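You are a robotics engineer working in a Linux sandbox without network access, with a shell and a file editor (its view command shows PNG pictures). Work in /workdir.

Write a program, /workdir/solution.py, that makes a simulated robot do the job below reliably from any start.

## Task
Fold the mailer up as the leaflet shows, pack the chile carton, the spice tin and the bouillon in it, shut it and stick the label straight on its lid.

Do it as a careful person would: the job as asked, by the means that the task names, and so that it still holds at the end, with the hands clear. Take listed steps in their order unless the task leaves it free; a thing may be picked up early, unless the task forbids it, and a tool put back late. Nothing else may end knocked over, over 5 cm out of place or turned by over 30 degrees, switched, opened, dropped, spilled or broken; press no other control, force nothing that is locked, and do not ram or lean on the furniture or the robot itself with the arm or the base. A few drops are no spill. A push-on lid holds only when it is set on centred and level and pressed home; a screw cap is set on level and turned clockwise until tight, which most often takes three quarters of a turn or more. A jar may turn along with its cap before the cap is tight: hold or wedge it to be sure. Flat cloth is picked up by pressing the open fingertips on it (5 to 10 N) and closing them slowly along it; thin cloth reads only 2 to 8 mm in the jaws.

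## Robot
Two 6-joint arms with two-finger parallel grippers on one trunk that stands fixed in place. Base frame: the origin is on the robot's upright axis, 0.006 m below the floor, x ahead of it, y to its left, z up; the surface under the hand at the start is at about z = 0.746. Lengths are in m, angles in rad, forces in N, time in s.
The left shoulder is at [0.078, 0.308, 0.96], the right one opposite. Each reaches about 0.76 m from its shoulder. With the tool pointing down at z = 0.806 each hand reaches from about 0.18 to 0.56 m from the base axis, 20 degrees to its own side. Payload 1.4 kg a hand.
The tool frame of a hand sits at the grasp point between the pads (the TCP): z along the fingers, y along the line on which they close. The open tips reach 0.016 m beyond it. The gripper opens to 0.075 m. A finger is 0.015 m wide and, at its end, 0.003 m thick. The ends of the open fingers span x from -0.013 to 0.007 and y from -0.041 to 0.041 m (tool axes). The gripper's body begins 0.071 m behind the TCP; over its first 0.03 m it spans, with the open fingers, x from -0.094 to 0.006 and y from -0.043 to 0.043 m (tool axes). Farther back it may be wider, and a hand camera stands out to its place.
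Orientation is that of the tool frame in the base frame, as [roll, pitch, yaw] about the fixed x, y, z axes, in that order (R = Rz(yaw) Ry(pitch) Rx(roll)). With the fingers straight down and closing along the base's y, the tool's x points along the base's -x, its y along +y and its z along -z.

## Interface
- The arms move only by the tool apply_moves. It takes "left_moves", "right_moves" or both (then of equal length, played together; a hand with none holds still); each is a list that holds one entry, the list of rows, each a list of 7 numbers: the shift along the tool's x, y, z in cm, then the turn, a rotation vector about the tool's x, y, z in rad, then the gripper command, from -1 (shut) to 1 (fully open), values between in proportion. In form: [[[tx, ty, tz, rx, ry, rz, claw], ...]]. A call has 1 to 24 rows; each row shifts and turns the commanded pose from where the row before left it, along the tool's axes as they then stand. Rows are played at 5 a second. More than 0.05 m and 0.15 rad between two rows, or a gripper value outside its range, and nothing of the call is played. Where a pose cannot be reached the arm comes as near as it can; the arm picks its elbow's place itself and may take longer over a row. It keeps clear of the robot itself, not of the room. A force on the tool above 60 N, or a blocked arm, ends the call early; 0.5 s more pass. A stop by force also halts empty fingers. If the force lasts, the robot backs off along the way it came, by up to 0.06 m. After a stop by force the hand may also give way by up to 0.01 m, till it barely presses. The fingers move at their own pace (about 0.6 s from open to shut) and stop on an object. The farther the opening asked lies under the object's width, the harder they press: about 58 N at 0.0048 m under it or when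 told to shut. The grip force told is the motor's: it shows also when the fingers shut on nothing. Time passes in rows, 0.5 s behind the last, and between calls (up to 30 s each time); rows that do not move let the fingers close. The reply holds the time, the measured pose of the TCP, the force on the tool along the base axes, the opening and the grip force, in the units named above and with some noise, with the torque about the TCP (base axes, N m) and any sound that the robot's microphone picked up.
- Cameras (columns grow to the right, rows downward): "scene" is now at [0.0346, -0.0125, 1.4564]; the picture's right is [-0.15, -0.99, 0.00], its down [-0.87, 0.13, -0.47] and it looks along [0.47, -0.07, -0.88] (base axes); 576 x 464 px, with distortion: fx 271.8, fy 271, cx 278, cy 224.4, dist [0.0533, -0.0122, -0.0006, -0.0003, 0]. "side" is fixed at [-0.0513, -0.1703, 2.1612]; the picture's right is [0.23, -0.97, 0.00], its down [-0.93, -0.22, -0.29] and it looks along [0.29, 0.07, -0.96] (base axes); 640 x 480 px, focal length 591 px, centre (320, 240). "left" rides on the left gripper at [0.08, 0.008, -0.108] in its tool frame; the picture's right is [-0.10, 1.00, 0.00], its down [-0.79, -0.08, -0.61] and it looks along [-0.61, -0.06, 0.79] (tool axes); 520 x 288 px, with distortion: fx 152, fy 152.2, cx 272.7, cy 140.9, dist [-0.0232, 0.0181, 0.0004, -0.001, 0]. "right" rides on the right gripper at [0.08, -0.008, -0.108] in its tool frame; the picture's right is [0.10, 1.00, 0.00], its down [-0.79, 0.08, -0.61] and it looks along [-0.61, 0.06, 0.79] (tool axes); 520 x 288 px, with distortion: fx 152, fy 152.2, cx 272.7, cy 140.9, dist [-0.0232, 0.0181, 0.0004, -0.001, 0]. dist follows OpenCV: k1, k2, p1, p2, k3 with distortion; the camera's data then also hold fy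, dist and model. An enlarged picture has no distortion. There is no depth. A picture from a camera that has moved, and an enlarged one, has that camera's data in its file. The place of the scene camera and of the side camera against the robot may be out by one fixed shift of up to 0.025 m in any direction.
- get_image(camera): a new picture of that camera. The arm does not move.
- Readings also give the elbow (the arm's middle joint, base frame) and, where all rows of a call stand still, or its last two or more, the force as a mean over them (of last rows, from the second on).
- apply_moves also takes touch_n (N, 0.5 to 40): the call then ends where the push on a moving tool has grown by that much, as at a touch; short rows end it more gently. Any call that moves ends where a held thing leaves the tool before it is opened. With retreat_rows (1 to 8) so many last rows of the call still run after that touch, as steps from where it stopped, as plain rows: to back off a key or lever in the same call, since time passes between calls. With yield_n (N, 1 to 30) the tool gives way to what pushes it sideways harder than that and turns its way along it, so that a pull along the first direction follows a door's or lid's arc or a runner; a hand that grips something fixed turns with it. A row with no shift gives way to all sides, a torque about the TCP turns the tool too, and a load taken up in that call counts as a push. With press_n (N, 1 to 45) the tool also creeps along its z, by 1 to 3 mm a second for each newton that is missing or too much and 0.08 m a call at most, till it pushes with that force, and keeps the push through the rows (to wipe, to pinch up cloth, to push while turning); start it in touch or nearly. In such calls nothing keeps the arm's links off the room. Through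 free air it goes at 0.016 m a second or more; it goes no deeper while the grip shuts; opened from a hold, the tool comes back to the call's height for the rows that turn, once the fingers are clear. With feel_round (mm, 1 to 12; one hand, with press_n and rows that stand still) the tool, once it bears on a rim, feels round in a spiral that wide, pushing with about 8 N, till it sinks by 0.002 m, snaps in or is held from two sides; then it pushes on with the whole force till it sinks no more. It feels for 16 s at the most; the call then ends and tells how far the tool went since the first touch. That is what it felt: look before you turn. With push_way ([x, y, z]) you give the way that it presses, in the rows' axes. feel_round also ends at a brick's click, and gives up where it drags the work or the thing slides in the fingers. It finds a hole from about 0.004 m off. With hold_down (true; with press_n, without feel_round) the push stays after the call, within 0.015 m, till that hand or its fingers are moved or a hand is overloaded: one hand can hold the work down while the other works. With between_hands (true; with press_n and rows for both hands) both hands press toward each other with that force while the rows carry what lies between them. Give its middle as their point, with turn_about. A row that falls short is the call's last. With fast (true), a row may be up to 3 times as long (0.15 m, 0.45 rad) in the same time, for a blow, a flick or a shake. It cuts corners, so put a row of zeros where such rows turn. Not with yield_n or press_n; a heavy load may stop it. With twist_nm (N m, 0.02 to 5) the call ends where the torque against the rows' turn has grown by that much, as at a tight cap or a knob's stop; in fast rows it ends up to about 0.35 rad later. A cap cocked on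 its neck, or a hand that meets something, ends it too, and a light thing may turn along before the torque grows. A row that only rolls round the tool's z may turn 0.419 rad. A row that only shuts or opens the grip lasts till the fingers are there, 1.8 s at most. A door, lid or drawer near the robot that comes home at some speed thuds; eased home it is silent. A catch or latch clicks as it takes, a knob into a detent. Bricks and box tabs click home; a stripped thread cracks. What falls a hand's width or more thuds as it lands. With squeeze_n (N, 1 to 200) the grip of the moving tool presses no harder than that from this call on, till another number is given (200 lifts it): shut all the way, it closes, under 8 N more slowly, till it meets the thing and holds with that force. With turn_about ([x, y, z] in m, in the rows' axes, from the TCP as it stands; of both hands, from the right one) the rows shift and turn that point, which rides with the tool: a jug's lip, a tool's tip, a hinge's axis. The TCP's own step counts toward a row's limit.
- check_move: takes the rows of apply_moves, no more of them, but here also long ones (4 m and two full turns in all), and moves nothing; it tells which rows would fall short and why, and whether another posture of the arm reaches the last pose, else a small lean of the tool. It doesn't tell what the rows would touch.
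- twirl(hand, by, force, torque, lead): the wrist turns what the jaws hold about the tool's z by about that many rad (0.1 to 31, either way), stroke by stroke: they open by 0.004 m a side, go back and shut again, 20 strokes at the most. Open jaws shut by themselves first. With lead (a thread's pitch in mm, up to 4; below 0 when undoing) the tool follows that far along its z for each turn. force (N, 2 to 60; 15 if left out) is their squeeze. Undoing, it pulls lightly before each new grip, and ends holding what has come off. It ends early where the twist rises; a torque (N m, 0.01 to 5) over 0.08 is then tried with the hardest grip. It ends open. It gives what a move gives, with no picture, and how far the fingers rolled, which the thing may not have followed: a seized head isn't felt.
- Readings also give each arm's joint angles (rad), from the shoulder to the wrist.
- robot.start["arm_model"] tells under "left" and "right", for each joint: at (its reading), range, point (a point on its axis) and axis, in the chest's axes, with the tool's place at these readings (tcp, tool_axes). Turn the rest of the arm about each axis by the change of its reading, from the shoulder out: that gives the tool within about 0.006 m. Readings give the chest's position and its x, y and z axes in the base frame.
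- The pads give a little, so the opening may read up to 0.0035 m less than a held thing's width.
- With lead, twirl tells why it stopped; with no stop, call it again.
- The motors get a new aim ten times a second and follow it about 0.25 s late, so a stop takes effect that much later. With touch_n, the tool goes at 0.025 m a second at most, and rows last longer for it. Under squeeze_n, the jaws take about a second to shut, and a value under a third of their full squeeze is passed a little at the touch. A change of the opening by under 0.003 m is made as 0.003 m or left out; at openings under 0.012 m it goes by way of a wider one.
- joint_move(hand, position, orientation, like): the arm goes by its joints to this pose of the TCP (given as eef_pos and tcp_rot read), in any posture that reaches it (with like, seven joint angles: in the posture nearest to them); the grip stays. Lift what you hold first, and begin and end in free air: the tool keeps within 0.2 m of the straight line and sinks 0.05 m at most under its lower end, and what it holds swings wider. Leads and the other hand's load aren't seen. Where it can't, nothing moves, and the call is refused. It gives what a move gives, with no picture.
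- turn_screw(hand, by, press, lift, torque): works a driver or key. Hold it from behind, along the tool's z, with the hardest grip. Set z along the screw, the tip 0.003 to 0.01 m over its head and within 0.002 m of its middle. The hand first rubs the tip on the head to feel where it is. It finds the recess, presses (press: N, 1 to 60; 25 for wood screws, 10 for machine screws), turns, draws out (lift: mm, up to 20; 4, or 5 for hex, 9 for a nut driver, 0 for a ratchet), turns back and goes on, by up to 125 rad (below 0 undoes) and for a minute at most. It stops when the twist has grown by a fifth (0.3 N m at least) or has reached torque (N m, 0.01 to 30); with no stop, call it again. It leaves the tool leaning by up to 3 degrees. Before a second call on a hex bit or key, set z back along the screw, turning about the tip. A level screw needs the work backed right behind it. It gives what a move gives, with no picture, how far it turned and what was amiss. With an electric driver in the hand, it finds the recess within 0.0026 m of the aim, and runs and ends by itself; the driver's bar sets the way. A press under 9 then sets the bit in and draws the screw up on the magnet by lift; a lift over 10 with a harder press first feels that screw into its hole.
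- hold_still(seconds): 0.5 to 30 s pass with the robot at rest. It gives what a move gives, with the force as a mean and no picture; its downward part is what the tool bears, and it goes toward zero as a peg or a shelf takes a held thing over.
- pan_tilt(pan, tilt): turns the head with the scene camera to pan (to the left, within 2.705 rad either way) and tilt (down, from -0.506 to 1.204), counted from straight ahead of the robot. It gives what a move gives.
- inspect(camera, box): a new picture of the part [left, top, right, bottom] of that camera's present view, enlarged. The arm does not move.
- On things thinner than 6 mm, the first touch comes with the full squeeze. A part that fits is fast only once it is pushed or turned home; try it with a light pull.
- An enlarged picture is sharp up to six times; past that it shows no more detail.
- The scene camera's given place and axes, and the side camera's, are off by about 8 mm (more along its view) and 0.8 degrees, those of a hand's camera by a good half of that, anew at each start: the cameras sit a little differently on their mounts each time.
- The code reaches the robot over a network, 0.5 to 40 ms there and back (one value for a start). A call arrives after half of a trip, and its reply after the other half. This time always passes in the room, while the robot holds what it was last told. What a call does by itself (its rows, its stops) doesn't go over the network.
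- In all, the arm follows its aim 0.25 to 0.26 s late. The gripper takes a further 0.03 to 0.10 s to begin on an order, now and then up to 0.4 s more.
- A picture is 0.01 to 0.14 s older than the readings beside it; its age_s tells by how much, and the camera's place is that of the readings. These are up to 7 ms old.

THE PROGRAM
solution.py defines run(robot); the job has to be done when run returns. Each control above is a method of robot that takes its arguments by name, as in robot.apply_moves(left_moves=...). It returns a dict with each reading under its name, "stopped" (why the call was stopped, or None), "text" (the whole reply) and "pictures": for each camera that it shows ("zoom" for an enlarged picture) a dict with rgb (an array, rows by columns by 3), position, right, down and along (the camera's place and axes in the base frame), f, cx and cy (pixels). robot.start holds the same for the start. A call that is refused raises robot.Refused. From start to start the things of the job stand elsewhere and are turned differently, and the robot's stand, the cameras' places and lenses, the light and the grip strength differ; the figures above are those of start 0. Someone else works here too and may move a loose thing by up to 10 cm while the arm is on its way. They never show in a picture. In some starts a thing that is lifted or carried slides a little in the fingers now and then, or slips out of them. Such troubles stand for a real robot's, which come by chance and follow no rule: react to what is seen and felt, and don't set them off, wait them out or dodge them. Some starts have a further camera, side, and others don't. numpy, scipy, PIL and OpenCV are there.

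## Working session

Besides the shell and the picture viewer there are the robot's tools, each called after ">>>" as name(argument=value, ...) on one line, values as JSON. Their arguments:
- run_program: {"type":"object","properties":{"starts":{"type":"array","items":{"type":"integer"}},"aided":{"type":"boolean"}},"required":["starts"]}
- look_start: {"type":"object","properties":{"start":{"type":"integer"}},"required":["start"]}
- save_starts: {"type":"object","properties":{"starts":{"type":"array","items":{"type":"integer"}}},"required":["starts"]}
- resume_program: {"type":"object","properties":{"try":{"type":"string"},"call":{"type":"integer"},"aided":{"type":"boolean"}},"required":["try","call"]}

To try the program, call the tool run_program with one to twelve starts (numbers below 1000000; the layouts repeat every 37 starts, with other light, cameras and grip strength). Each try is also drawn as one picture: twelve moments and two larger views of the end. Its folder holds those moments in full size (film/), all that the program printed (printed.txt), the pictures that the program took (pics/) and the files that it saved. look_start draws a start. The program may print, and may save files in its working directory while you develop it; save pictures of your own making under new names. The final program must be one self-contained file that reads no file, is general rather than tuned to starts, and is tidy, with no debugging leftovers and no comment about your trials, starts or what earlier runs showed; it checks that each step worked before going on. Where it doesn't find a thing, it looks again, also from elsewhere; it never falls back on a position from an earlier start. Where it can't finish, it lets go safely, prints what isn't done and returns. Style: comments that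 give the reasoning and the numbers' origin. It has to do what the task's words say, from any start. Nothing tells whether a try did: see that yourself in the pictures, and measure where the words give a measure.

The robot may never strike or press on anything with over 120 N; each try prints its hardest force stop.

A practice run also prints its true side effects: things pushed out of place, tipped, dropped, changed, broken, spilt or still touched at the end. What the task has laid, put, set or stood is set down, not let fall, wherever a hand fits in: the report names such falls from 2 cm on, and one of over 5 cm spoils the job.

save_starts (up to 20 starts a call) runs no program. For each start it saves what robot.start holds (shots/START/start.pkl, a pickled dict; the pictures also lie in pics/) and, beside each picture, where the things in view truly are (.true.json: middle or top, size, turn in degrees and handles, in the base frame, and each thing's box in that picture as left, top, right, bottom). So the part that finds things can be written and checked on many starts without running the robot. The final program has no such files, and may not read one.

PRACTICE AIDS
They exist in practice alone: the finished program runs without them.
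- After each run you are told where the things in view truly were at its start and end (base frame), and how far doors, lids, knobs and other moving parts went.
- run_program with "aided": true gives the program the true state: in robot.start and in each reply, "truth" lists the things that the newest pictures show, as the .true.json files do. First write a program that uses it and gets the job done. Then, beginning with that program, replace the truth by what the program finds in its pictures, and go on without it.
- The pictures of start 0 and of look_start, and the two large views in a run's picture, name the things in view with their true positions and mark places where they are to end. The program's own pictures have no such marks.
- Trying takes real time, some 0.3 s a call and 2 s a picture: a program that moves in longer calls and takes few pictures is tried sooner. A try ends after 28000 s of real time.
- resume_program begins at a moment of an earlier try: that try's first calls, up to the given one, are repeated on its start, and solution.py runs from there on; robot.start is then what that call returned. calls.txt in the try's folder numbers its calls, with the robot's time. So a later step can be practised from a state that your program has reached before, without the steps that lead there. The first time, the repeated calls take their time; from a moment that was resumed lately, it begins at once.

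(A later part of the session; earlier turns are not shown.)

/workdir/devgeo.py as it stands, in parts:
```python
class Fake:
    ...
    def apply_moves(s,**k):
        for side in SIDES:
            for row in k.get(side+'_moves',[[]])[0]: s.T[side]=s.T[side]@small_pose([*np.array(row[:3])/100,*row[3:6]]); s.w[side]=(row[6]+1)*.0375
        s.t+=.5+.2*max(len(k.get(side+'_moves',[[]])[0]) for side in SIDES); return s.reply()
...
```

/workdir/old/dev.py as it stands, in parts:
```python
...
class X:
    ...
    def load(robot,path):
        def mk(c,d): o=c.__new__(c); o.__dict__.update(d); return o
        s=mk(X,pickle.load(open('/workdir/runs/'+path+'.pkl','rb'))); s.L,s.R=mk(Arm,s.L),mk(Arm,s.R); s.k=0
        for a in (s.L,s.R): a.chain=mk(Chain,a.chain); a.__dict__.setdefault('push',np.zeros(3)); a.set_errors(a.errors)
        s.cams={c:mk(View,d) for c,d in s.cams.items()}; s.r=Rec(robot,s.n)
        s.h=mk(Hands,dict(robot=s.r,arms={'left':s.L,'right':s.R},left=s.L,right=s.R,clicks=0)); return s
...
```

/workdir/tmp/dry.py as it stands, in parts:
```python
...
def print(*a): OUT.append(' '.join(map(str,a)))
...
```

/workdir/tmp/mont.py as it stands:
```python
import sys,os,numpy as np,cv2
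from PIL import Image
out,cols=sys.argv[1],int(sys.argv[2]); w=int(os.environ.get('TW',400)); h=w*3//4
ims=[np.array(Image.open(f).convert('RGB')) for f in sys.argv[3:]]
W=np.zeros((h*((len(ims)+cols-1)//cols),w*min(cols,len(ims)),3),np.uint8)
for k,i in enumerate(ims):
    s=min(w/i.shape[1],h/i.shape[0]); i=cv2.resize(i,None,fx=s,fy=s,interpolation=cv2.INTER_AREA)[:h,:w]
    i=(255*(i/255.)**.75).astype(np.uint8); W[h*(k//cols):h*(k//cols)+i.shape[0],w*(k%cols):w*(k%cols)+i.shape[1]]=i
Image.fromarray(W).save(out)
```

```bash
cd /workdir && awk '/== sides/,0' runs/096_start75/log.txt | cut -c1-150 | head -90
```

```text
== sides call 389 t685 cpu75
390 recheck bouillon None True 0.99 err 0,1,0/-0
391 recheck chile carton None True 0.96 err 0,1,0/0
392 recheck label feeder None True 0.99 err 2,1,0/-0
393 recheck spice tin None True 0.90 err 2,0,0/1
394 recheck chile carton None True 0.96 err 0,1,0/0
396 recheck chile carton left True 0.99 err -2,2,0/0
397 picked_up l-345,217,25 e1,-1,-2 f0,0,1 |
399 picked_up l-345,217,5 e0,-1,-1 f0,0,2 |
400 picked_up l-345,217,5 e0,-1,-2 f1,-2,2 |
401 picked_up l-345,217,5 e0,0,-2 f0,1,1 |
402 picked_up l-345,217,5 e0,0,-2 f1,0,1 |
403 picked_up l-345,217,5 e0,0,-2 f1,-2,1 w53.4/3 | CAR588,367,752/-74/0
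404 picked_up l-345,217,30 e2,-6,-11 f0,0,-2 w53.0/2 | CAR582,365,767/-73/2
!! 405 put_in stopped in row 8 (left hand): the held thing left the tool; the commanded pose is now the measured one
407 put_in l-488,122,189 e-1,0,0 f0,-1,-1 | CAR535,473,752/-50/0
408 picked_up l-488,122,189 e-1,0,0 f0,0,0 |
>> While trying to pack the chile carton: stopped in row 8 (left hand): the held thing left the tool; the commanded pose is now the measured one.
409 insist l-488,122,189 e-1,0,0 f0,0,0 |
410 insist l-488,122,189 e-1,0,0 f0,0,0 |
411 insist l-488,122,274 e-28,51,1 f0,0,-1 |
417 recheck chile carton None True 0.81 err 17,21,0/-81
419 recheck chile carton left False 0.50
>> While trying to pack the chile carton: the chile carton has moved.
420 insist l-452,195,80 e1,0,-2 f1,0,0 |
425 recheck chile carton None None 0.79
426 recheck chile carton right False 0.28
427 recheck chile carton left True 0.94 err 19,27,0/-87
429 recheck chile carton left False 0.49
>> While trying to pack the chile carton: the chile carton has moved.
430 insist l-454,201,80 e1,2,-3 f1,0,-1 |
435 recheck chile carton None None 0.80
436 recheck chile carton right False 0.28
437 recheck chile carton left None 0.93
439 recheck chile carton None True 0.78 err 17,21,0/-82
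441 recheck chile carton left False 0.49
>> While trying to pack the chile carton: the chile carton has moved.
442 insist l-452,195,80 e3,2,-2 f0,0,-1 |
447 recheck chile carton None None 0.82
448 recheck chile carton right False 0.28
449 recheck chile carton left True 0.95 err 20,27,0/-87
451 recheck chile carton left False 0.49
>> While trying to pack the chile carton: the chile carton has moved.
452 insist l-453,201,80 e0,2,-3 f0,0,0 |
457 recheck chile carton None None 0.78
458 recheck chile carton right False 0.28
459 recheck chile carton left True 0.95 err 21,28,0/-87
461 picked_up l-453,203,25 e3,-1,-2 f0,0,1 |
464 picked_up l-453,203,5 e-4,4,15 f1,-1,5 | CAR540,476,752/-50/0
465 picked_up l-453,203,10 e-4,5,12 f0,-1,-1 |
466 picked_up l-453,203,10 e-4,5,12 f0,1,0 |
467 picked_up l-453,203,10 e-4,5,12 f0,1,0 |
468 picked_up l-453,203,10 e-4,5,12 f0,1,0 |
469 picked_up l-453,203,10 e-4,5,12 f0,1,0 |
470 picked_up l-453,203,10 e-4,5,12 f0,1,0 |
471 picked_up l-453,203,10 e-4,5,12 f0,1,0 |
472 picked_up l-453,203,10 e-4,5,12 f0,1,0 |
473 picked_up l-453,203,10 e-4,5,12 f0,1,0 |
474 picked_up l-453,203,10 e-4,5,12 f0,1,0 |
475 picked_up l-453,203,10 e-4,5,12 f-1,1,0 |
476 picked_up l-453,203,10 e-4,5,12 f0,1,0 |
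477 picked_up l-453,203,10 e-4,5,12 f0,1,0 |
>> While trying to pack the chile carton: the fingers have missed the chile carton.
478 insist l-453,203,10 e-4,5,12 f0,1,0 |
479 insist l-453,203,10 e-4,5,12 f-1,1,0 |
480 insist l-453,203,95 e-4,4,2 f0,0,-1 |
485 recheck chile carton None None 0.75
486 recheck chile carton right False 0.27
487 recheck chile carton left True 0.98 err 19,27,0/-89
489 recheck chile carton left False 0.49
>> While trying to pack the chile carton: the chile carton has moved.
490 insist l-457,206,80 e0,2,-1 f0,1,-1 |
495 recheck chile carton None None 0.75
496 recheck chile carton right False 0.27
497 recheck chile carton left True 0.95 err 20,25,0/-88
FAIL Trouble('could not pack the chile carton') phases:3021 packing:1899 insist:1470
```

```bash
cd /workdir && ls runs/096_start75/pics | awk -F_ '$1>=410 && $1<=430' | grep png; cat src/40_eyes.py | sed -n 95,195p; grep -n "def find\|def recheck\|def has_moved\|def seek" src/*.py
```

```text
416_zoom.png
417_zoom.png
    changes = fit_pictures({view: target}, draw, steps, spreads, levels)
    return likeness(view, target, draw(view, changes, 2), 2), posed(changes)


def share_shown(view, thing):
    return view.sample(view.project(carry(thing.pose, np.vstack([CUBE, BALL]) * thing.half))[None], view.open).mean()


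def fit_pack(view, name, pack, free=(0, 1, 5)):
    near = view.paint([(pack.corners(0.025), 1)])
    return fit_shape(view, near * filled(view.coloured(name), int(0.012 / view.pixel_size(pack.pose)) | 1), pack.pose, CUBE * pack.half, free)


def fit_feeder(view, feeder, new):
    """Only the label's part that lies on the feeder's dark top is used."""
    top = carry(feeder.pose @ LABEL_ON_FEEDER, grid_mm((-50, 50), (-12, 72)))
    view.open = view.open * view.paint([(top, 1)])
    light = soft(view.rgb.min(-1))
    dark, pale = np.percentile(light[view.open > 0.5], (20, 80)) if view.open.max() > 0.5 else (0, 1)
    target = filled(np.clip(3 * (light - dark) / (pale - dark + 1e-3) - 1, 0, 1), int(0.008 / view.pixel_size(feeder.pose)) | 1)
    match, label = fit_shape(view, target, feeder.pose @ LABEL_ON_FEEDER, LABEL_CORNERS)
    rims = np.array([grid_mm((-43,), (0, 20, 40)), grid_mm((43,), (0, 20, 40)), grid_mm((-20, 0, 20), (60,))])
    framed = not new or view.sample(view.project(carry(label, rims)), target).mean(1).max() < 0.4      # unlike a corner of the table
    return match * (framed and pale > 1.6 * dark), label @ inverse(LABEL_ON_FEEDER)


def fit_mailer(views, mailer, creases, unsure):
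    """Fit the mailer's place and some creases to pictures. `unsure` creases are first tried over their whole range.
    Gives the likeness in the first picture, and a new Mailer."""
    def changed(changes):
        angles = dict(mailer.angles)
        for name, change in zip(creases, changes[3:]):
            # The two creases of a wall's top are only 7 mm apart, and share one angle.
            for part in {name, name.replace("inner wall", "wall top")}:
                angles[part] += change
        return Mailer(mailer.pose @ on_table(*changes[:3]), angles)

    def draw(view, changes, level):
        return view.paint(changed(changes).looks(view.pose[:3, 3]), level)

    first, targets = views[0], {view: view.coloured("mailer") for view in views}
    steps = first.pixel_size(mailer.pose) / np.array([1, 1, 0.2] + [DEG * LEVERS.get(name, 0.07) for name in creases])
    spreads = np.array([0.005, 0.005, 0.03] + [2] * len(creases))
    changes, miss = fit_pictures(targets, draw, steps, spreads, (12, 6)), comparing(targets, draw, 3)
    for name in unsure:
        index = 3 + creases.index(name)
        tried = np.tile(changes, (55, 1))
        tried[:-1, index] = np.linspace(-40 if "ear" in name else -5, 115, 54) - mailer.angles[name]
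        # Teal against teal shows little: then the expected angle wins.
        changes = min(tried, key=lambda changes: np.sum(miss(changes) ** 2) * (1 + min(abs(changes[index]), 30) / 1500))
    changes = fit_pictures(targets, draw, steps, spreads, (6, 3, 2)[not unsure:], changes)
    return likeness(first, targets[first], draw(first, changes, 3), 3), changed(changes)


class Eyes:
    """Takes pictures, with the cameras' errors taken out and with what is in the way marked."""

    def __init__(self, hands, room):
        self.hands, self.room = hands, room
        self.fix = NO_MOVE      # takes the scene camera's told pose to its true one
        self.whole = {}         # each camera's first whole picture

    def camera_pose(self, arm):
        return arm.pose @ arm.mount @ small_pose(arm.errors[MOUNT_ERROR]) if arm else self.fix @ self.whole["scene"].told

    def view(self, arm=None, points=None, wanted=()):
        """A picture from a hand or else the head; with points, an enlarged one of the part that holds them."""
        camera = arm.side if arm else "scene"
        whole = self.whole.get(camera)
        if points is None:
            picture = self.hands.robot.get_image(camera=camera)["pictures"][camera]
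        else:
            pixels = whole.project(points, self.camera_pose(arm))
            box = np.clip([pixels.min(0), pixels.max(0)], [(0, 0), (20, 20)], [whole.size - 20, whole.size])
            picture = self.hands.robot.inspect(camera=camera, box=box.astype(int).ravel().tolist())["pictures"]["zoom"]
        view = View(picture, whole and whole.white)
        self.whole.setdefault(camera, view)
        if arm and not whole:
            arm.mount = inverse(arm.told @ TIP) @ view.told
        view.pose = self.camera_pose(arm)
        return self.hide(view, wanted, arm)

    def hide(self, view, wanted, own=None):
        """Mark what the robot covers, and all things but the wanted ones."""
        shapes = [thing.corners(5 * MM + self.room.slack / 3) for name, thing in self.room.things.items() if name not in wanted]
        if own is None:
            shapes += [grid_mm((0, 168), (y, y + 150), (920,)) for y in range(-450, 450, 150)]
            shapes += [carry(inverse(flap.back), PANELS[flap.name][3]) for flap in raised_flaps(self.room.mailer) if wanted]
        for arm in self.hands.arms.values():
            points = carry(arm.pose, HAND_POINTS + arm.width * HAND_SPREAD)
            parts = [(points[finger], 2 * MM if arm is own else 5 * MM) for finger in FINGERS]
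            if arm is not own:
                balls, (_, joints, axes) = arm_balls(arm, arm.q + arm.offsets), arm.chain.links(arm.q + arm.offsets)
                crook = joints[2] + 0.07 * unit(np.cross(joints[3] - joints[2], axes[2]))       # the forearm is L-shaped
                parts += [(points[FINGERS[1][-1] + 1:], 8 * MM), (balls[9:14], BALL_RADII[9:14, None, None] + 0.012),
                          (np.array([crook, joints[3]]), 0.04), (np.array([crook, *joints[1:3]]), 0.045)]
            shapes += [around(middles, size + (arm is not own) * self.room.slack / 3) for middles, size in parts]
        view.open = 1 - view.paint([(shape, 1) for shape in shapes])
        return view


src/40_eyes.py:38:def seek_leaflet(view, table):
src/40_eyes.py:49:def seek_feeder(view, table):
src/40_eyes.py:59:def seek_pack(view, table, name, standing):
src/40_eyes.py:60:    def seek(size):
src/40_eyes.py:77:def seek_mailer(view, mailer, region):
src/47_job.py:28:    def recheck(self, name, camera=None, thing=None):
src/47_job.py:43:    def has_moved(self, name, camera=None):
src/47_job.py:59:    def find(self, name):
src/47_job.py:71:    def find_leaflet(self):
```

```bash
cd /workdir && sed -n 1,150p src/47_job.py
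```

```text
# ---------------------------------------------- keeping track of the things

ROUGH_TABLE = 0.742     # from the robot's description, to about 0.01 m; the calibration measures it


class Job(Mover):
    """Moves the arms, and keeps up what is known of the mailer and of the things around it."""

    def __init__(self, robot):
        super().__init__(Hands(robot), Room(Mailer(frame(pos=ROUGH_TABLE * EZ)), ROUGH_TABLE))
        self.eyes = Eyes(self.hands, self.room)
        self.covered = set()        # creases that no longer show
        self.hiding = []            # the corners, in its frame, of things that lie in or on the mailer
        self.seen_angles = dict(self.mailer.angles)
        self.work_place = None      # the pose in which the blank is to be folded
        self.room_lacking = 0       # mm by which the next pack has to go beside its place
        self.missed_at = {}         # the corners at which a hand last failed to see a thing
        self.random = np.random.default_rng(1)

    def lookouts(self):
        """Cameras to look with (None is the head's): as they stand, and then with each hand somewhere else."""
        yield from (None, self.left, self.right)
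        for shift in ((0.02, 0.2, 0), (0.14, -0.04, 0), (-0.02, -0.1, 0.03)):
            for arm in (self.left, self.right):
                self.travel(arm, shifted(self.rest_pose(arm), np.multiply(shift, (1, arm.sign, 1))))
                yield from (None, arm)

    def recheck(self, name, camera=None, thing=None):
        """Look closely where a thing is thought to be, and tell whether it is there; None if that place is hidden."""
        new, thing = thing is not None, thing or self.room.things[name]
        view = self.eyes.view(camera, thing.corners(0.03), [name, "leaflet"])       # the leaflet stands behind everything
        if name in PACKS:
            shown, (match, pose) = share_shown(view, thing), fit_pack(view, name, thing)
            least = 0.75 if new or not np.allclose(pose[:3, 3], thing.pose[:3, 3], atol=0.012) else 0.62
        else:
            shown, (match, pose) = share_shown(view, thing.label()), fit_feeder(view, thing, new)
            least = 0.87 if new or not camera else 0.62      # a near hand shades the thing
        found = bool(match > least) if shown > 0.6 or shown > 0.3 and match > 0.93 else None
        if found:
            self.room.things[name] = type(thing)(pose, 2 * thing.half)
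        return found

    def has_moved(self, name, camera=None):
        """Whether someone has moved a thing since it was found. A view that has told so wrongly is not asked again."""
        before = self.room.things[name].corners()
        if np.allclose(before, self.missed_at.pop(name, np.inf), atol=5 * MM):
            return False
        if self.recheck(name, camera) is False or not np.allclose(self.room.things[name].corners(), before, atol=0.01):
            self.missed_at[name] = before
        return name in self.missed_at

    def update(self, name):
        """Find a thing anew unless the first camera that shows its place shows it there."""
        sightings = (self.recheck(name, camera) for camera in (None, self.right, self.left))
        if name not in self.room.things or not next((found for found in sightings if found is not None), True):
            self.find(name)
            self.park(self.left, self.right)

    def find(self, name):
        """Find a pack or the feeder, wherever it is."""
        if name in self.room.things and any(self.recheck(name, camera) for camera in (None, self.right, self.left)):
            return
        for standing in (False, True):      # a pack that has slipped from the fingers may not lie flat
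            for camera in self.lookouts():
                view, table = self.eyes.view(camera, wanted=[name]), self.room.table
                score, thing = seek_pack(view, table, name, standing) if name in PACKS else seek_feeder(view, table)
                if score > (0.1 if standing or name not in PACKS else 0.25) and self.recheck(name, camera, thing) and (camera is None or self.recheck(name) is not False):
                    return
        raise Trouble(f"the {name} is not to be seen")

    def find_leaflet(self):
        """It only has to be kept clear of: if it does not show, it is not where the hands work."""
        sightings = []
        for camera in (None, self.right):
            view = self.eyes.view(camera, wanted=["leaflet"])
            view.open *= 1 - cv2.dilate(view.paint(self.mailer.looks(view.pose[:3, 3])), np.ones((9, 9)))
            sightings.append(seek_leaflet(view, self.room.table))
        score, leaflet = max(sightings, key=lambda sighting: sighting[0])
        if score > 0.33:
            self.room.things["leaflet"] = leaflet

    def look(self, expected={}):
        """Measure the mailer's place and creases. `expected` are the angles of those that were just worked.
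        From above alone, heights are uncertain: so parked hands also look, from the sides."""
        mailer = self.mailer
        mailer.angles |= expected
        standing = {flap.name for flap in raised_flaps(mailer)} | set(expected)
        creases = [name for name in PANELS if name in standing - self.covered and "wall top" not in name]
        unsure = [name for name in creases if name in expected or expected and "wing" in name]      # a touch will turn a wing
        cameras = [None] + [arm for arm in (self.left, self.right) if creases and self.parked(arm)]
        before, fits = {name: self.seen_angles[name] for name in creases}, []
        for count, guess in enumerate(Mailer(mailer.pose, mailer.angles | angles) for angles in ({}, {}, before)):
            if count:
                guess.pose = seek_mailer(self.eyes.view(), guess, (place_of(guess.pose), (0.15, 0.15, 60 * DEG)))[1]
            space = around(np.vstack([guess.corners(), Mailer(guess.pose, guess.angles | before).corners()]), 0.03)
            views = [self.eyes.view(camera, space) for camera in cameras]
            for view in views:
                view.open *= 1 if view is views[0] else 0.6     # the hands' places are known less well
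                for corners in self.hiding:
                    view.open *= 1 - view.paint([(carry(guess.pose, corners), 1)])
            fits.append(fit_mailer(views, guess, creases, unsure))
            if fits[-1][0] > 0.85:
                break
        match, seen = max(fits, key=lambda fit: fit[0])
        if match < 0.72:
            raise Trouble("the mailer does not look as it should")
        for thing in self.room.things.values():
            if mailer.encloses(thing.pose[:3, 3]):
                thing.pose = seen.pose @ inverse(mailer.pose) @ thing.pose
        mailer.pose, mailer.angles, self.seen_angles = seen.pose, seen.angles, dict(seen.angles)

    def look_if_still(self):
        """Look again once a hand has arrived: someone may have moved the mailer meanwhile."""
        before = self.mailer.pose
        self.look()
        if np.linalg.norm(place_of(inverse(before) @ self.mailer.pose) * (1, 1, 0.1)) > 0.012:
            raise Trouble("the mailer has moved")


def insist(job, what, done, act, creases=(), tries=3):
    """Do a step, and again as long as the pictures do not show it done. `creases` are those that it may move."""
    for _ in range(tries):
        if done():
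            return
        try:
            act()
        except Trouble as trouble:
            print(f"While trying to {what}: {trouble}.")
        job.withdraw(job.left, job.right)
        job.look({name: job.mailer.angles[name] for name in creases})
    if not done():
        raise Trouble(f"could not {what}")


def survey(job):
    """Find everything roughly, with the hands out of the view."""
    job.hands.move({arm: Step(job.rest_pose(arm), opening=0) for arm in (job.left, job.right)}, pace=0.04, by_joints=True)
    job.hands.robot.pan_tilt(pan=0, tilt=1.05)
    job.wait(1)
    for camera in job.lookouts():
        score, job.mailer.pose = seek_mailer(job.eyes.view(camera), job.mailer, ANYWHERE)
        if score > 0.65:
            break
    else:
        raise Trouble("the flat mailer is not to be seen")
    job.find_leaflet()
    job.find("label feeder")
    job.park(job.left, job.right)
```

```bash
cd /workdir && sed -n 1,95p src/40_eyes.py; ls runs/096_start75/pics | tail -12; ls runs/096_start75/film
```

```text
# ------------------------------------------------------------ finding things

PACKS = {"chile carton": (0.095, 0.052, 0.018), "spice tin": (0.075, 0.048, 0.017), "bouillon": (0.07, 0.046, 0.016)}
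# The label is 70 x 100 mm. It lies on the dark feeder, and its front 24 mm stick out over the peeling edge.
FEEDER_SIZE = (0.12, 0.118, 0.075)
LABEL_ON_FEEDER = frame(pos=(0, -0.033, 0.0375))
LABEL_CORNERS = grid_mm((-35, 35), (-50, 50))
# The leaflet is an A3 board that leans back by 30 degrees, with two rows of five teal drawings.
LEAFLET_FACE = frame(turn(EX, 60 * DEG))
# The middle and half the extent (x, y, turn) of all the places where a thing may be.
ANYWHERE = (0.48, 0, 0), (0.36, 0.7, np.pi)
FACING_THE_ROBOT = (0.48, 0, -90 * DEG), (0.36, 0.7, 75 * DEG)

BALL = np.array([unit(way) for way in grid_mm(*[(-1, 0, 1)] * 3) if way.any()])


class Feeder(Block):
    def label(self):
        return Block(self.pose @ LABEL_ON_FEEDER, (0.07, 0.1, 0))

    def distance(self, points):
        return np.minimum(super().distance(points), self.label().distance(points) - 5 * MM)


def around(points, radius):
    return (points[:, None] + radius * BALL).reshape(-1, 3)


def allowing(view, mask):
    """A mask as a mark's picture: what is hidden may or may not fit."""
    return soft(view.open * mask + (1 - view.open) * 0.45)


def paleness(view):
    return np.clip((view.rgb.min(-1) - 0.3) / 0.2, 0, 1)


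def seek_leaflet(view, table):
    columns = np.arange(-160, 161, 80)
    drawings = carry(LEAFLET_FACE, grid_mm([*(columns - 14), *(columns + 14)], (55, 75, 182, 202)))
    paper = carry(LEAFLET_FACE, grid_mm(range(-200, 201, 40), (14, 148, 255)))
    red, green, _ = cv2.split(soft(view.rgb))
    greener = cv2.morphologyEx((green - red) / (green + red + 0.1), cv2.MORPH_TOPHAT, np.ones((31, 31)))
    marks = [(drawings, allowing(view, greener > 0.04)), (paper, allowing(view, paleness(view) * (greener < 0.04)))]
    score, foot = best_place(view, marks, table, (0.7, -0.3, -90 * DEG), (0.3, 0.5, 45 * DEG), (0.015, 0.015, 5 * DEG))
    return score, Block(foot @ LEAFLET_FACE @ frame(pos=(0, 0.15, -0.04)), (0.43, 0.31, 0.1))


def seek_feeder(view, table):
    """A pale patch with dark on three sides, and the pale table beyond that."""
    pale, dark = allowing(view, paleness(view)), allowing(view, (1 - paleness(view)) * (1 - view.coloured("mailer")))
    marks = [(grid_mm((-26, 0, 26), (-8, 16, 40)), pale), (grid_mm((-40, 0, 40), (62, 78)), dark),
             *((grid_mm((x,), (-5, 25, 55)), dark) for x in (-47, 47)), (grid_mm((-125, 125), (-40, 10, 60), (-40,)), pale)]
    score, pose = best_place(view, [(carry(LABEL_ON_FEEDER, points), picture) for points, picture in marks],
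                             table + FEEDER_SIZE[2] / 2, *FACING_THE_ROBOT, (0.012, 0.012, 15 * DEG))
    return score, Feeder(pose, FEEDER_SIZE)


def seek_pack(view, table, name, standing):
    def seek(size):
        half, colour = size / 2, filled(view.coloured(name), 5)
        top = grid_mm((-750, -250, 250, 750), (-600, 0, 600), (1000,)) * half
        beside = np.vstack([grid_mm((-1, 1), (0,)), grid_mm((-0.6, 0.6), (-1, 1))]) / MM * (half + 0.02)
        marks = [(top, allowing(view, colour)), (beside, allowing(view, 1 - colour))]
        score, pose = best_place(view, marks, table + half[2], ANYWHERE[0], (*ANYWHERE[1][:2], np.pi / 2), (0.015, 0.015, 30 * DEG))
        return score, Block(pose, size)

    if not standing:
        return seek(np.array(PACKS[name]))
    sightings = [seek(np.take(PACKS[name], order)) for order in ((0, 2, 1), (1, 2, 0))]      # on edge and on end
    fits = [(*fit_pack(view, name, Block(pack.pose @ frame(turn(EZ, yaw * DEG)), 2 * pack.half)), score, 2 * pack.half)
            for score, pack in sightings for yaw in (0, 60, 120)]
    _, pose, score, size = max(fits, key=lambda fit: fit[0])
    return score, Block(pose, size)


def seek_mailer(view, mailer, region):
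    dots = np.vstack([carry(mailer.folded()[name], dots) for name, dots in PANEL_DOTS.items()])
    marks = [(dots, allowing(view, view.coloured("mailer")))]
    return best_place(view, marks, mailer.pose[2, 3], *region, (0.025, 0.025, 10 * DEG))


def fit_shape(view, target, pose, corners, free=(0, 1, 5)):
    """Fit a convex shape's pose to a picture of it; `free` tells which of small_pose's numbers may change.
    Gives the likeness and the pose."""
    def posed(changes):
        return pose @ small_pose(np.eye(6)[:, free] @ changes)

    def draw(view, changes, level):
        return view.paint([(carry(posed(changes), corners), 1)], level)

    pixel = view.pixel_size(pose)
    steps, spreads = np.repeat([[pixel, pixel / np.abs(corners).max()], [0.02, 0.3]], 3, axis=1)[:, free]
    levels = np.clip(np.array([6, 6, 3, 1.5, 0.7]) * MM / pixel, 1, 24).astype(int)
    changes = fit_pictures({view: target}, draw, steps, spreads, levels)
540_zoom.json
540_zoom.png
541_zoom.json
541_zoom.png
542_zoom.json
542_zoom.png
543_zoom.json
543_zoom.png
544_zoom.json
544_zoom.png
545_zoom.json
545_zoom.png
00_0s.png
01_19s.png
02_73s.png
03_113s.png
04_143s.png
05_182s.png
06_277s.png
07_396s.png
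08_492s.png
09_582s.png
10_722s.png
11_810s.png
```

View /workdir/runs/096_start75/pics/417_zoom.png

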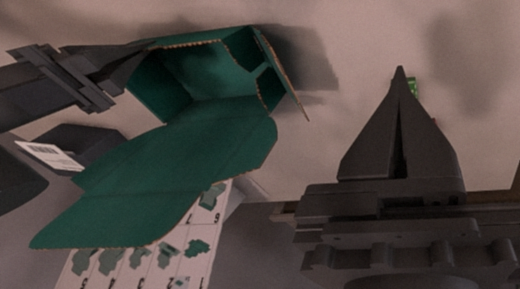

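```bash
cd /workdir && python3 tmp/mont.py tmp/m.png 3 runs/096_start75/pics/{543,544,545}_zoom.png $(ls runs/096_start75/pics/53[4-8]_zoom.png | tail -3) && ls runs/096_start75/pics/53*png
```

```text
runs/096_start75/pics/530_zoom.png
runs/096_start75/pics/531_zoom.png
runs/096_start75/pics/532_zoom.png
runs/096_start75/pics/533_zoom.png
runs/096_start75/pics/534_zoom.png
runs/096_start75/pics/536_zoom.png
runs/096_start75/pics/539_zoom.png
```

View /workdir/tmp/m.png

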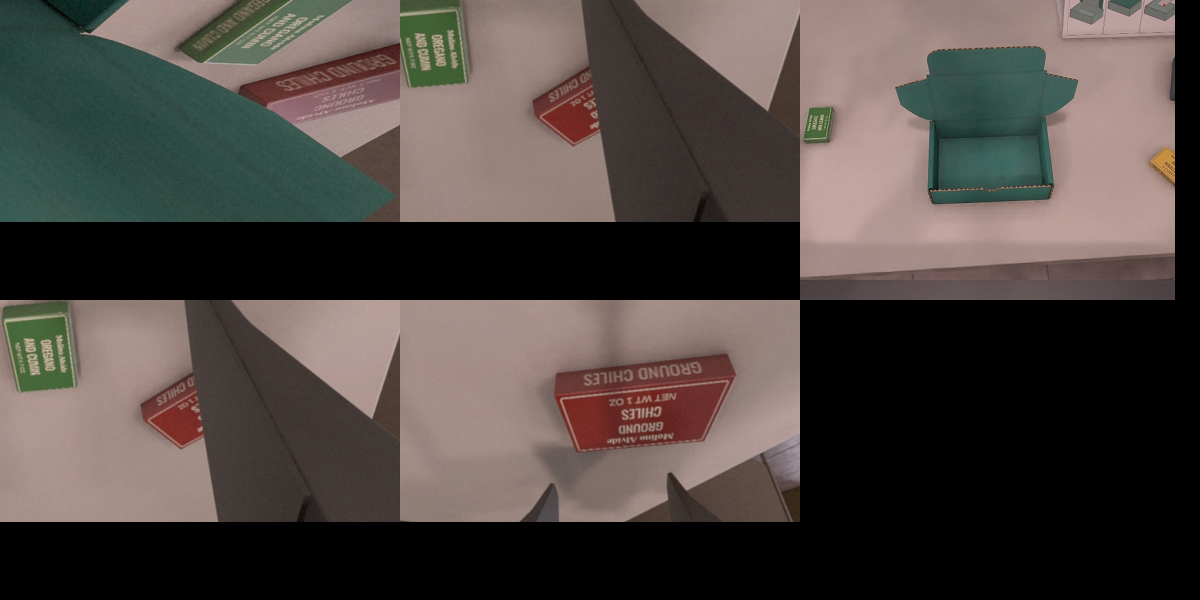

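```bash
cd /workdir && grep -c "draw_along" runs/0[89]*/log.txt | grep -v ":0"; grep "draw_along\|recheck bouillon\|recheck chile" runs/096_start74/log.txt | tail -22 | cut -c1-130; sed -n 120,194p src/45_move.py; python3 - <<'E'
import json,glob
f=sorted(glob.glob('shots/0/pics/*scene*.true.json'))[0]
d=json.load(open(f)); d=d if isinstance(d,list) else d.get('things',d)
for t in d:
    if t['name'] in('mailer inside','bouillon'): print(t)
E
```

```text
runs/084_start26/log.txt:120
runs/085_start2/log.txt:4
runs/089_start100/log.txt:7
runs/093_start49/log.txt:8
runs/093_start51/log.txt:5
runs/093_start68/log.txt:5
runs/095_start66/log.txt:17
runs/096_start65/log.txt:37
261 recheck bouillon None True 0.99 err 0,1,1/-0
262 recheck chile carton None True 0.91 err 2,2,1/1
284 recheck bouillon None True 0.99 err 0,1,1/-0
285 recheck chile carton None True 0.91 err 2,2,1/1
310 recheck bouillon None True 0.99 err 0,1,1/-0
311 recheck chile carton None True 0.91 err 2,2,1/1
336 recheck bouillon None True 0.99 err 0,1,1/-0
337 recheck chile carton None True 0.91 err 2,2,1/1
377 recheck bouillon None True 0.99 err 0,1,1/-0
378 recheck chile carton None True 0.91 err 2,2,1/1
425 recheck bouillon None True 0.99 err 0,1,1/-0
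426 recheck chile carton None True 0.91 err 2,2,1/1
429 recheck chile carton None True 0.91 err 2,2,1/1
431 recheck chile carton left True 0.98 err 1,2,1/-0
461 recheck chile carton None True 0.97 err -3,1,7/0
493 recheck bouillon None True 0.99 err 0,1,1/-0
497 recheck bouillon right True 0.94 err 1,3,1/0
515 recheck bouillon None True 0.99 err -1,0,1/-1
517 recheck bouillon right True 0.98 err -2,1,1/-0
548 recheck bouillon None True 0.96 err 2,0,6/-1
549 recheck chile carton None True 0.97 err -3,0,7/0
551 recheck bouillon None True 0.95 err 2,0,6/-0

    def reach(self, arm, step):
        self.travel(arm, step.pose, step.opening, rest=1)
        if np.linalg.norm(arm.pose[:3, 3] - arm.goal[:3, 3]) > 0.015:
            raise Trouble(f"something is in the {arm.side} hand's way")

    def parked(self, arm):
        return np.allclose(arm.goal, self.rest_pose(arm), atol=0.03)

    def park(self, *arms):
        for arm in arms:
            if not self.parked(arm):
                self.travel(arm, self.rest_pose(arm), rest=2)

    def let_go(self, arm):
        eased, lifted = Step(arm.goal, NO_PUSH, rows=3), Step(shifted(arm.goal, (0.085 if arm.holding else 0.03) * EZ), rows=2)
        if arm.holding:
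            self.release(arm, [eased, Step(arm.goal, opening=arm.width + 0.028, rows=4)])
        self.hands.move({arm: [eased, lifted]}, rest=0)

    def withdraw(self, *arms):
        """Let go and park; a hand that holds the mailer down goes last. An arm that is stopped tries again after the other."""
        for arm in 3 * sorted(arms, key=lambda arm: arm is self.steadying):
            if not self.parked(arm):
                self.let_go(arm)
                with suppress(Trouble):
                    self.park(arm)
        if not all(map(self.parked, arms)):
            raise Trouble("the arms cannot get clear")

    def move_both(self, paths, **options):
        if min(arm.roughly(step.pose)[1] for arm, steps in paths.items() for step in steps) < -0.08:
            raise Trouble("that is out of reach")
        stopped = self.hands.move(paths, **options)
        if stopped:
            self.room.caution += 5 * MM * ("meet" in stopped or "reach" in stopped)
            raise Trouble(stopped)

    def move(self, arm, steps, **options):
        self.move_both({arm: steps}, **options)

    def rub(self, steps):
        """Take one step with card sliding between the fingers, which the robot takes for a lost load and stops."""
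        for _ in range(4):
            try:
                return self.move_both({arm: [step] for arm, step in steps.items()})
            except Trouble as trouble:
                if "left the tool" not in str(trouble):
                    raise

    def bear_on(self, steps, ways, leads):
        """Take a step with one or both arms against springs of uncertain force. The arms are soft, so each aims
        ahead by its lead; that grows here as long as the hand is found off along one of its ways."""
        for _ in range(4):
            self.rub({arm: moved([step], leads.setdefault(arm, np.zeros(3)))[0] for arm, step in steps.items()})
            short = {arm: ways[arm] @ (step.pose - arm.pose)[:3, 3] for arm, step in steps.items()}
            off = [arm for arm in steps if np.abs(short[arm]).max() > 2.8 * MM]
            if not off:
                break
            for arm in off:     # correcting all of it would make the joints hunt
                leads[arm] = np.clip(leads[arm] + 0.7 * np.clip(short[arm], -9 * MM, 9 * MM) @ ways[arm], -0.028, 0.028)
        for step in steps.values():
            self.mailer.angles |= step.folds or {}

    def perform(self, manoeuvre):
        first, *steps = self.steps_for(manoeuvre)
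        self.reach(manoeuvre.arm, first)
        self.move(manoeuvre.arm, steps, rest=0)
        manoeuvre.performed = True
        self.park(manoeuvre.arm)

    def grip(self, arm, force):
        arm.claw, arm.holding = -1.0, True
        self.move(arm, [Step(arm.goal, rows=5)], squeeze_n=force)

{'name': 'mailer inside', 'top': [0.349, -0.063, 0.749], 'size': [0.162, 0.106], 'yaw': -79.0}
{'name': 'bouillon', 'centre': [0.214, -0.443, 0.754], 'size': [0.07, 0.046, 0.016], 'yaw': -178.0, 'tilt': 0, 'foot_top_z': [0.746, 0.762], 'box': [425, 250, 456, 278]}
```

```bash
cd /workdir && sed -n 1,75p src/35_plan.py; grep -n "def leaning" -A12 src/*.py | cut -d- -f3- | head -20
```

```text
# ------------------------------------------------------------- keeping clear

def hand_surface():
    """Points (m) all over a shut hand and its camera, and for each the finger it moves with (-1, 1; 0 for none)."""
    points = []
    for back in (1, 8, 16, 26, 36, 46, 54, 64, 76):        # each finger is a plate with one straight and one slanting edge
        slant, thick = np.interp(back, (0, 54, 64), (-6, -58, -94)), np.interp(back, (0, 16, 66), (2.3, 5.5, 25))
        points += [(x, side * y, -back, side) for x in np.linspace(slant, 6, int((6 - slant) / 13) + 2)
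                   for side in (-1, 1) for y in (0, thick)]
    points += [(x, y, -back, 0) for back in (87, 102, 117) for x in np.linspace(-95, 5, 8) for y in np.linspace(-44, 44, 7)
               if back == 87 or abs(y) == 44 or x in (-95, 5)]
    points += [(x, y, -back, 0) for x in (68, 85, 102) for y in (-28, -9, 9, 28) for back in (116, 135, 155)]
    points += [(x, y, -130, 0) for x in (20, 36, 52) for y in (-15, 15)]
    return np.array(points)[:, :3] * MM, np.array(points)[:, 3:] * EY / 2


HAND_POINTS, HAND_SPREAD = hand_surface()
FINGERS = [np.flatnonzero(side * HAND_SPREAD[:, 1] > 0) for side in (-1, 1)]
# Balls cover each arm, for keeping the two apart; they were sized to agree with check_move. These (tool axes) are
# those of the two fingers, the gripper's body, its camera and, the last two, its motors.
HAND_BALLS = np.array([(0, 1, 0), (0, -1, 0), (-25, 1, -40), (-25, -1, -40), (-75, 19, -75), (-75, -19, -75), (-10, 16, -80),
                       (-10, -16, -80), (86, 0, -125), (36, 0, -120), (-44, 0, -130), (-45, 0, -175)]) * MM
BALL_SPREAD = np.outer([1, -1] * 3 + [0] * 6, EY / 2)
BALL_RADII = np.array([11, 11, 32, 32, 27, 27, 31, 31, 24, 20, 34, 34, 49, 31, 39, 32, 65, 58]) * MM
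GRIPPER_BALLS, ARM_BALLS = slice(10), slice(10, None)


def arm_balls(arm, q, opening=0):
    """The middles of the balls round the hand, the wrist's two motors, the forearm and the elbow's motor."""
    tool, (_, _, elbow, pitch, yaw, _), axes = arm.chain.links(q)
    forearm = turn(axes[2], 0.24) @ (elbow - pitch)     # it runs past the elbow, 60 mm off its axis
    return np.vstack([carry(tool, HAND_BALLS + opening * BALL_SPREAD), pitch, yaw + 0.85 * (yaw - carry(tool, arm.chain.wrist)),
                      pitch + np.outer((0.19, 0.48, 0.86), forearm), elbow - 0.03 * axes[2]])


def ball_gaps(balls, others, real):
    """Each ball's gap to the other arm in any of some postures. The robot itself lets the two grippers meet, so between
    those only real postures count. For the rest it refuses under 25 mm: these gaps are counted short, to be safe."""
    gaps = np.linalg.norm(balls[:, None] - others[:, None], axis=-1).min(0, initial=1) - BALL_RADII - BALL_RADII[:, None] - 0.011
    gaps[GRIPPER_BALLS, GRIPPER_BALLS] += 0.011 if real else 1
    return gaps.min(1)


def sides_of(corners):
    """Outward normals of a convex polygon's sides, and their distances from the origin."""
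    corners = corners[:, :2]
    runs = np.roll(corners, -1, axis=0) - corners
    normals = runs[:, ::-1] * (1, -1) / np.linalg.norm(runs, axis=1, keepdims=True)
    normals *= np.sign(np.sum((corners - corners.mean(0)) * normals, axis=1, keepdims=True))
    return normals, np.sum(corners * normals, axis=1)


PANEL_SIDES = {name: sides_of(panel[3]) for name, panel in PANELS.items()}
PANEL_DOTS = {name: np.array([dot for dot in grid_mm(range(-220, 235, 24), range(-120, 317, 24)) if np.all(normals @ dot[:2] < offsets)]).reshape(-1, 3)
              for name, (normals, offsets) in PANEL_SIDES.items()}


CUBE = grid_mm(*[(-1000, 1000)] * 3)


class Block:
    """A box-shaped thing: its pose and half its size."""

    def __init__(self, pose, size):
        self.pose, self.half = pose, np.divide(size, 2)

    def corners(self, wider=0):
        return carry(self.pose, CUBE * (self.half + wider))

    def distance(self, points):
        beyond = np.abs(carry(inverse(self.pose), points)) - self.half
        return np.linalg.norm(np.maximum(beyond, 0), axis=-1) + np.minimum(beyond.max(-1), 0)


class Flap:
src/15_arm.py:119:def leaning(arm, out, back=0, spin=0):
    """Tool axes (in the mailer's) of a hand that leans to its own side and back toward the robot, in degrees.
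    Its camera is on the robot's side; a spin of 90 brings that to the hand's own side."""
    return (turn(EY, arm.sign * out * DEG) @ turn(EX, back * DEG) @ turn(EZ, arm.sign * spin * DEG)
            @ pointing(-EZ, -EY))


def claw_for(opening):
    return float(np.clip(opening / 0.0375 - 1, -1, 1))


class Step:
    """A pose for the fingertips, the force (N) and the opening (m) they are to have there, and the fewest rows to it."""
```

```bash
cd /workdir && sed -n 150,239p src/15_arm.py && cat > solution.py <<'E'
import numpy as np
from scipy.spatial.transform import Rotation
def run(robot):
    def aim(mm,rows,sq,tag=''):
        r=robot.apply_moves(left_moves=[[[0,0,0,0,0,0,min(mm/37.5-1,1)]]*rows],squeeze_n=sq)
        ex=[l for l in r['text'].split('\n') if 'heard' in l or 'stopped' in l]
        return f"{r['left_grip_width']*1000:.1f}/{r['left_grip_force']:.1f}"+(' '+' '.join(ex)[:30] if ex else '')
    r=robot.start
    R=Rotation.from_euler('xyz',r['left_tcp_rot']).as_matrix()
    print('y axis',R[:,1].round(3),np.degrees(np.arctan2(R[1,1],R[0,1])).round(1),r['left_grip_width'],r['left_eef_pos'])
    for end in (57,56,55,54.5,54,53.5,53,52.5,52,51.5,51,50.5,50):
        print(end,aim(end+14,3,2),aim(end+6,3,200),aim(end+.5,8,2))
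E
```

```text
        self.clicks += reply["text"].count("click")
        for arm in self.arms.values():
            arm.read(reply)

    def play(self, rows, **options):
        try:
            reply = self.robot.apply_moves(**{arm.side + "_moves": [r] for arm, r in rows.items()}, **options)
        except self.robot.Refused as refusal:
            reply = self.robot.hold_still(seconds=0.5) | {"stopped": str(refusal)}
        self.read(reply)
        short = [arm for arm in rows if arm.side + " hand out of reach" in reply["text"]]
        for arm in self.arms.values() if reply["stopped"] else short:
            self.restate(arm)
        return reply["stopped"] or ("out of reach" if short else None)

    def restate(self, arm):
        """After a stop or a row that fell short the robot's commanded pose is unknown: give it outright."""
        angles = Rotation.from_matrix(arm.told[:3, :3]).as_euler("xyz")
        arm.adopt()
        try:
            self.read(self.robot.joint_move(hand=arm.side, position=arm.told[:3, 3].tolist(), orientation=angles.tolist()))
        except self.robot.Refused:
            pass

    def move(self, paths, pace=0.025, by_joints=False, rest=2, **options):
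        """Take each arm through its steps (equally many for each), at up to `pace` m a row; tell why it stopped."""
        paths = {arm: [s if isinstance(s, Step) else Step(s) for s in (path if isinstance(path, list) else [path])]
                 for arm, path in paths.items()}
        rows = {arm: [] for arm in paths}
        for steps in zip(*paths.values()):
            legs = [(arm, step, arm.angles_for(step.pose, arm.way)[0]) for arm, step in zip(paths, steps)]
            count = 1
            for arm, step, angles in legs:
                # A row may turn 0.15 rad; 0.1 leaves room for the friction leads changing sides.
                gap = inverse(arm.goal) @ step.pose
                spin = max(np.linalg.norm(rotvec(gap[:3, :3])), *np.abs(angles - arm.aim))
                count = max(count, step.rows, np.linalg.norm(gap[:3, 3]) / pace, spin / 0.1)
            count = int(np.ceil(count))
            for arm, step, angles in legs:
                aim, push, claw = arm.aim, arm.push, arm.claw
                if np.allclose(step.pose, arm.goal):
                    angles = aim
                for t in np.arange(1, count + 1) / count:
                    if step.push is not None:
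                        arm.push = push + t * (step.push - push)
                    if step.opening is not None:
                        arm.claw = claw + t * (claw_for(step.opening) - claw)
                    if by_joints or angles is aim:
                        rows[arm].append(arm.row_to(aim + t * (angles - aim)))
                    else:
                        rows[arm].append(arm.row_to(arm.angles_for(blend(arm.goal, step.pose, t), arm.way)[0]))
                arm.goal = step.pose
        for arm in rows:
            rows[arm] += [[0.0] * 6 + [float(arm.claw)]] * rest
        holds = {arm: Step(arm.goal, arm.push, rows=3) for arm in self.arms.values() if arm not in rows and arm.push.any()}
        stopped = self.play_all(rows, **options)
        if stopped and holds:       # a stop also lets off the hand that stood still
            self.move(holds)
        return stopped

    def play_all(self, rows, **options):
        """Play any number of rows, halving those that are too long for one."""
        steps, todo = [], list(zip(*rows.values()))
        while todo:
            step = todo.pop(0)
            if all(np.linalg.norm(row[:3]) < 4.9 and np.linalg.norm(row[3:6]) < 0.148 for row in step):
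                steps.append(step)
            else:
                todo[:0] = zip(*map(halves, step))
        for first in range(0, len(steps), 24):
            stopped = self.play(dict(zip(rows, map(list, zip(*steps[first:first + 24])))), **options)
            if stopped:
                return stopped
        return None

    def settle(self, *arms, within=0.8 * MM, tries=3):
        """In free air: correct the command by the readings until the fingertips are where they should be."""
        for _ in range(tries):
            off = [arm for arm in arms if np.linalg.norm(arm.pose[:3, 3] - arm.goal[:3, 3]) > within]
            if not off:
                return
            for arm in off:
                error = arm.aim - arm.q
                moves = np.abs(error) > 0.0012
                onward = moves & (error * arm.way > 0)
                arm.trim = np.clip(np.where(onward, arm.trim + error, np.where(moves, 0, arm.trim)), -0.03, 0.03)
                arm.way = np.where(moves & ~onward, np.sign(error), arm.way)
            self.play_all({arm: [arm.row_to(arm.aim), arm.row_to(arm.aim)] for arm in off})
```

>>> resume_program(try="096_start73", call=407, aided=true)

```text
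start 73: the program ran to its end; ended at 842 s after 39 calls; force stops 0; side effects: kit chiles is still touched; picture: runs/097_start73/film.png
truly, at the start (base frame, m): mailer middle [0.363, 0.06, 0.742], turned -86.0 degrees; chile carton middle [0.309, 0.491, 0.75], turned 40.0 degrees; mailer inside top [0.367, 0.06, 0.744], turned -86.0 degrees; spice tin middle [0.334, 0.353, 0.749], turned -178.0 degrees; bouillon middle [0.344, -0.306, 0.749], turned -44.0 degrees; label middle [0.478, -0.368, 0.816], turned -69.0 degrees; mailer right front ear middle [0.276, -0.077, 0.742], turned to -0.0 degrees (shut 90.0, open 0.0); mailer left outer wall middle [0.353, 0.194, 0.742], turned to 0.0 degrees (shut 90.0, open 0.0); mailer left wall top middle [0.351, 0.229, 0.742], turned to 0.0 degrees (shut 90.0, open 0.0); mailer left inner wall middle [0.348, 0.263, 0.742], turned to 0.0 degrees (shut 90.0, open 0.0); mailer left front ear middle [0.257, 0.182, 0.742], turned to -0.0 degrees (shut 90.0, open 0.0); mailer right outer wall middle [0.373, -0.075, 0.742], turned to 0.0 degrees (shut 90.0, open 0.0); mailer right wall top middle [0.376, -0.11, 0.742], turned to 0.0 degrees (shut 90.0, open 0.0); mailer left back ear middle [0.45, 0.196, 0.742], turned to 0.0 degrees (shut 90.0, open 0.0); mailer front wall middle [0.266, 0.052, 0.742], turned to 0.0 degrees (shut 90.0, open 0.0); mailer right inner wall middle [0.378, -0.144, 0.742], turned to 0.0 degrees (shut 90.0, open 0.0)
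truly, at the end (base frame, m): mailer middle [0.401, 0.078, 0.742], turned -90.0 degrees; chile carton middle [0.311, 0.49, 0.75], turned 40.0 degrees; mailer inside top [0.405, 0.078, 0.744], turned -90.0 degrees; spice tin middle [0.533, 0.359, 0.749], turned -137.0 degrees; bouillon middle [0.344, -0.306, 0.749], turned -44.0 degrees; label middle [0.478, -0.368, 0.816], turned -69.0 degrees; label feeder middle [0.509, -0.357, 0.778], turned -69.0 degrees; mailer left front ear middle [0.363, 0.177, 0.773], turned to 89.6 degrees (shut 90.0, open 0.0); mailer left outer wall middle [0.4, 0.181, 0.774], turned to 89.6 degrees (shut 90.0, open 0.0); mailer left wall top middle [0.4, 0.178, 0.806], turned to 80.0 degrees (shut 90.0, open 0.0); mailer left inner wall middle [0.4, 0.174, 0.775], turned to 99.3 degrees (shut 90.0, open 0.0); mailer left back ear middle [0.437, 0.178, 0.773], turned to 89.6 degrees (shut 90.0, open 0.0); mailer left lid wing middle [0.465, 0.194, 0.872], turned to 6.4 degrees (shut 90.0, open 0.0); mailer right lid wing middle [0.47, -0.037, 0.872], turned to 0.9 degrees (shut 90.0, open 0.0); mailer right wall top middle [0.401, -0.023, 0.806], turned to 81.3 degrees (shut 90.0, open 0.0); mailer right front ear middle [0.364, -0.023, 0.773], turned to 89.6 degrees (shut 90.0, open 0.0)
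truly, parts that move: mailer right front ear turns from 90 (shut) to 0 (open) degrees: -0 at the start, -27.9 to 154.8 on the way, 89.6 at the end; mailer left outer wall turns from 90 (shut) to 0 (open) degrees: 0 at the start, -0.3 to 90.4 on the way, 89.6 at the end; mailer left wall top turns from 90 (shut) to 0 (open) degrees: 0 at the start, 0 to 98.3 on the way, 80 at the end; mailer left inner wall turns from 90 (shut) to 0 (open) degrees: 0 at the start, 0 to 109.5 on the way, 99.3 at the end; mailer left front ear turns from 90 (shut) to 0 (open) degrees: -0 at the start, -27.9 to 164.7 on the way, 89.6 at the end; mailer right outer wall turns from 90 (shut) to 0 (open) degrees: 0 at the start, 0 to 90.4 on the way, 89.6 at the end; mailer right wall top turns from 90 (shut) to 0 (open) degrees: 0 at the start, 0 to 97.8 on the way, 81.3 at the end; mailer left back ear turns from 90 (shut) to 0 (open) degrees: 0 at the start, -20.8 to 154.4 on the way, 89.6 at the end
y axis [-0.647  0.762  0.034] 130.4 0.0751 [0.3033, 0.4886, 0.7638]
57 69.0/0.2 62.9/0.1 57.1/0.1
56 69.9/0.1 62.1/0.0 56.0/0.0
55 69.0/0.1 60.9/0.1 53.9/0.1
54.5 67.9/0.0 60.9/0.0 55.1/0.1
54 67.9/0.1 60.0/0.0 53.9/0.1
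53.5 67.0/0.1 58.9/0.0 52.5/1.6
53 67.3/0.1 59.4/0.1 53.4/0.1
52.5 66.4/0.1 58.3/0.1 52.5/1.0
52 65.5/0.1 57.7/0.2 52.2/3.1
51.5 65.3/0.0 57.1/0.1 51.9/4.9
51 65.0/0.1 57.1/0.1 51.9/5.1
50.5 65.0/0.2 56.8/0.0 51.6/9.2
50 64.4/0.1 56.5/0.0 48.4/42.0 stopped in row 6 (left hand):
```

```bash
cd /workdir && cat > tmp/gr.py <<'E'
import numpy as np
def run(robot):
    def aim(mm,rows,sq,tag=''):
        r=robot.apply_moves(left_moves=[[[0,0,0,0,0,0,min(mm/37.5-1,1)]]*rows],squeeze_n=sq)
        ex=[l[-60:] for l in r['text'].split('\n') if 'heard' in l or 'stopped' in l]
        return f"{r['left_grip_width']*1000:.1f}/{r['left_grip_force']:.1f}"+(' '+' '.join(ex) if ex else '')
E
(cat tmp/gr.py; cat <<'E'
    for end in (51,51,50,49,48,47,46,44,42):
        print(end,aim(end+14,3,2),aim(end+6,3,200),aim(end+.5,8,2))
E
) > solution.py
```

```text
(no output)
```

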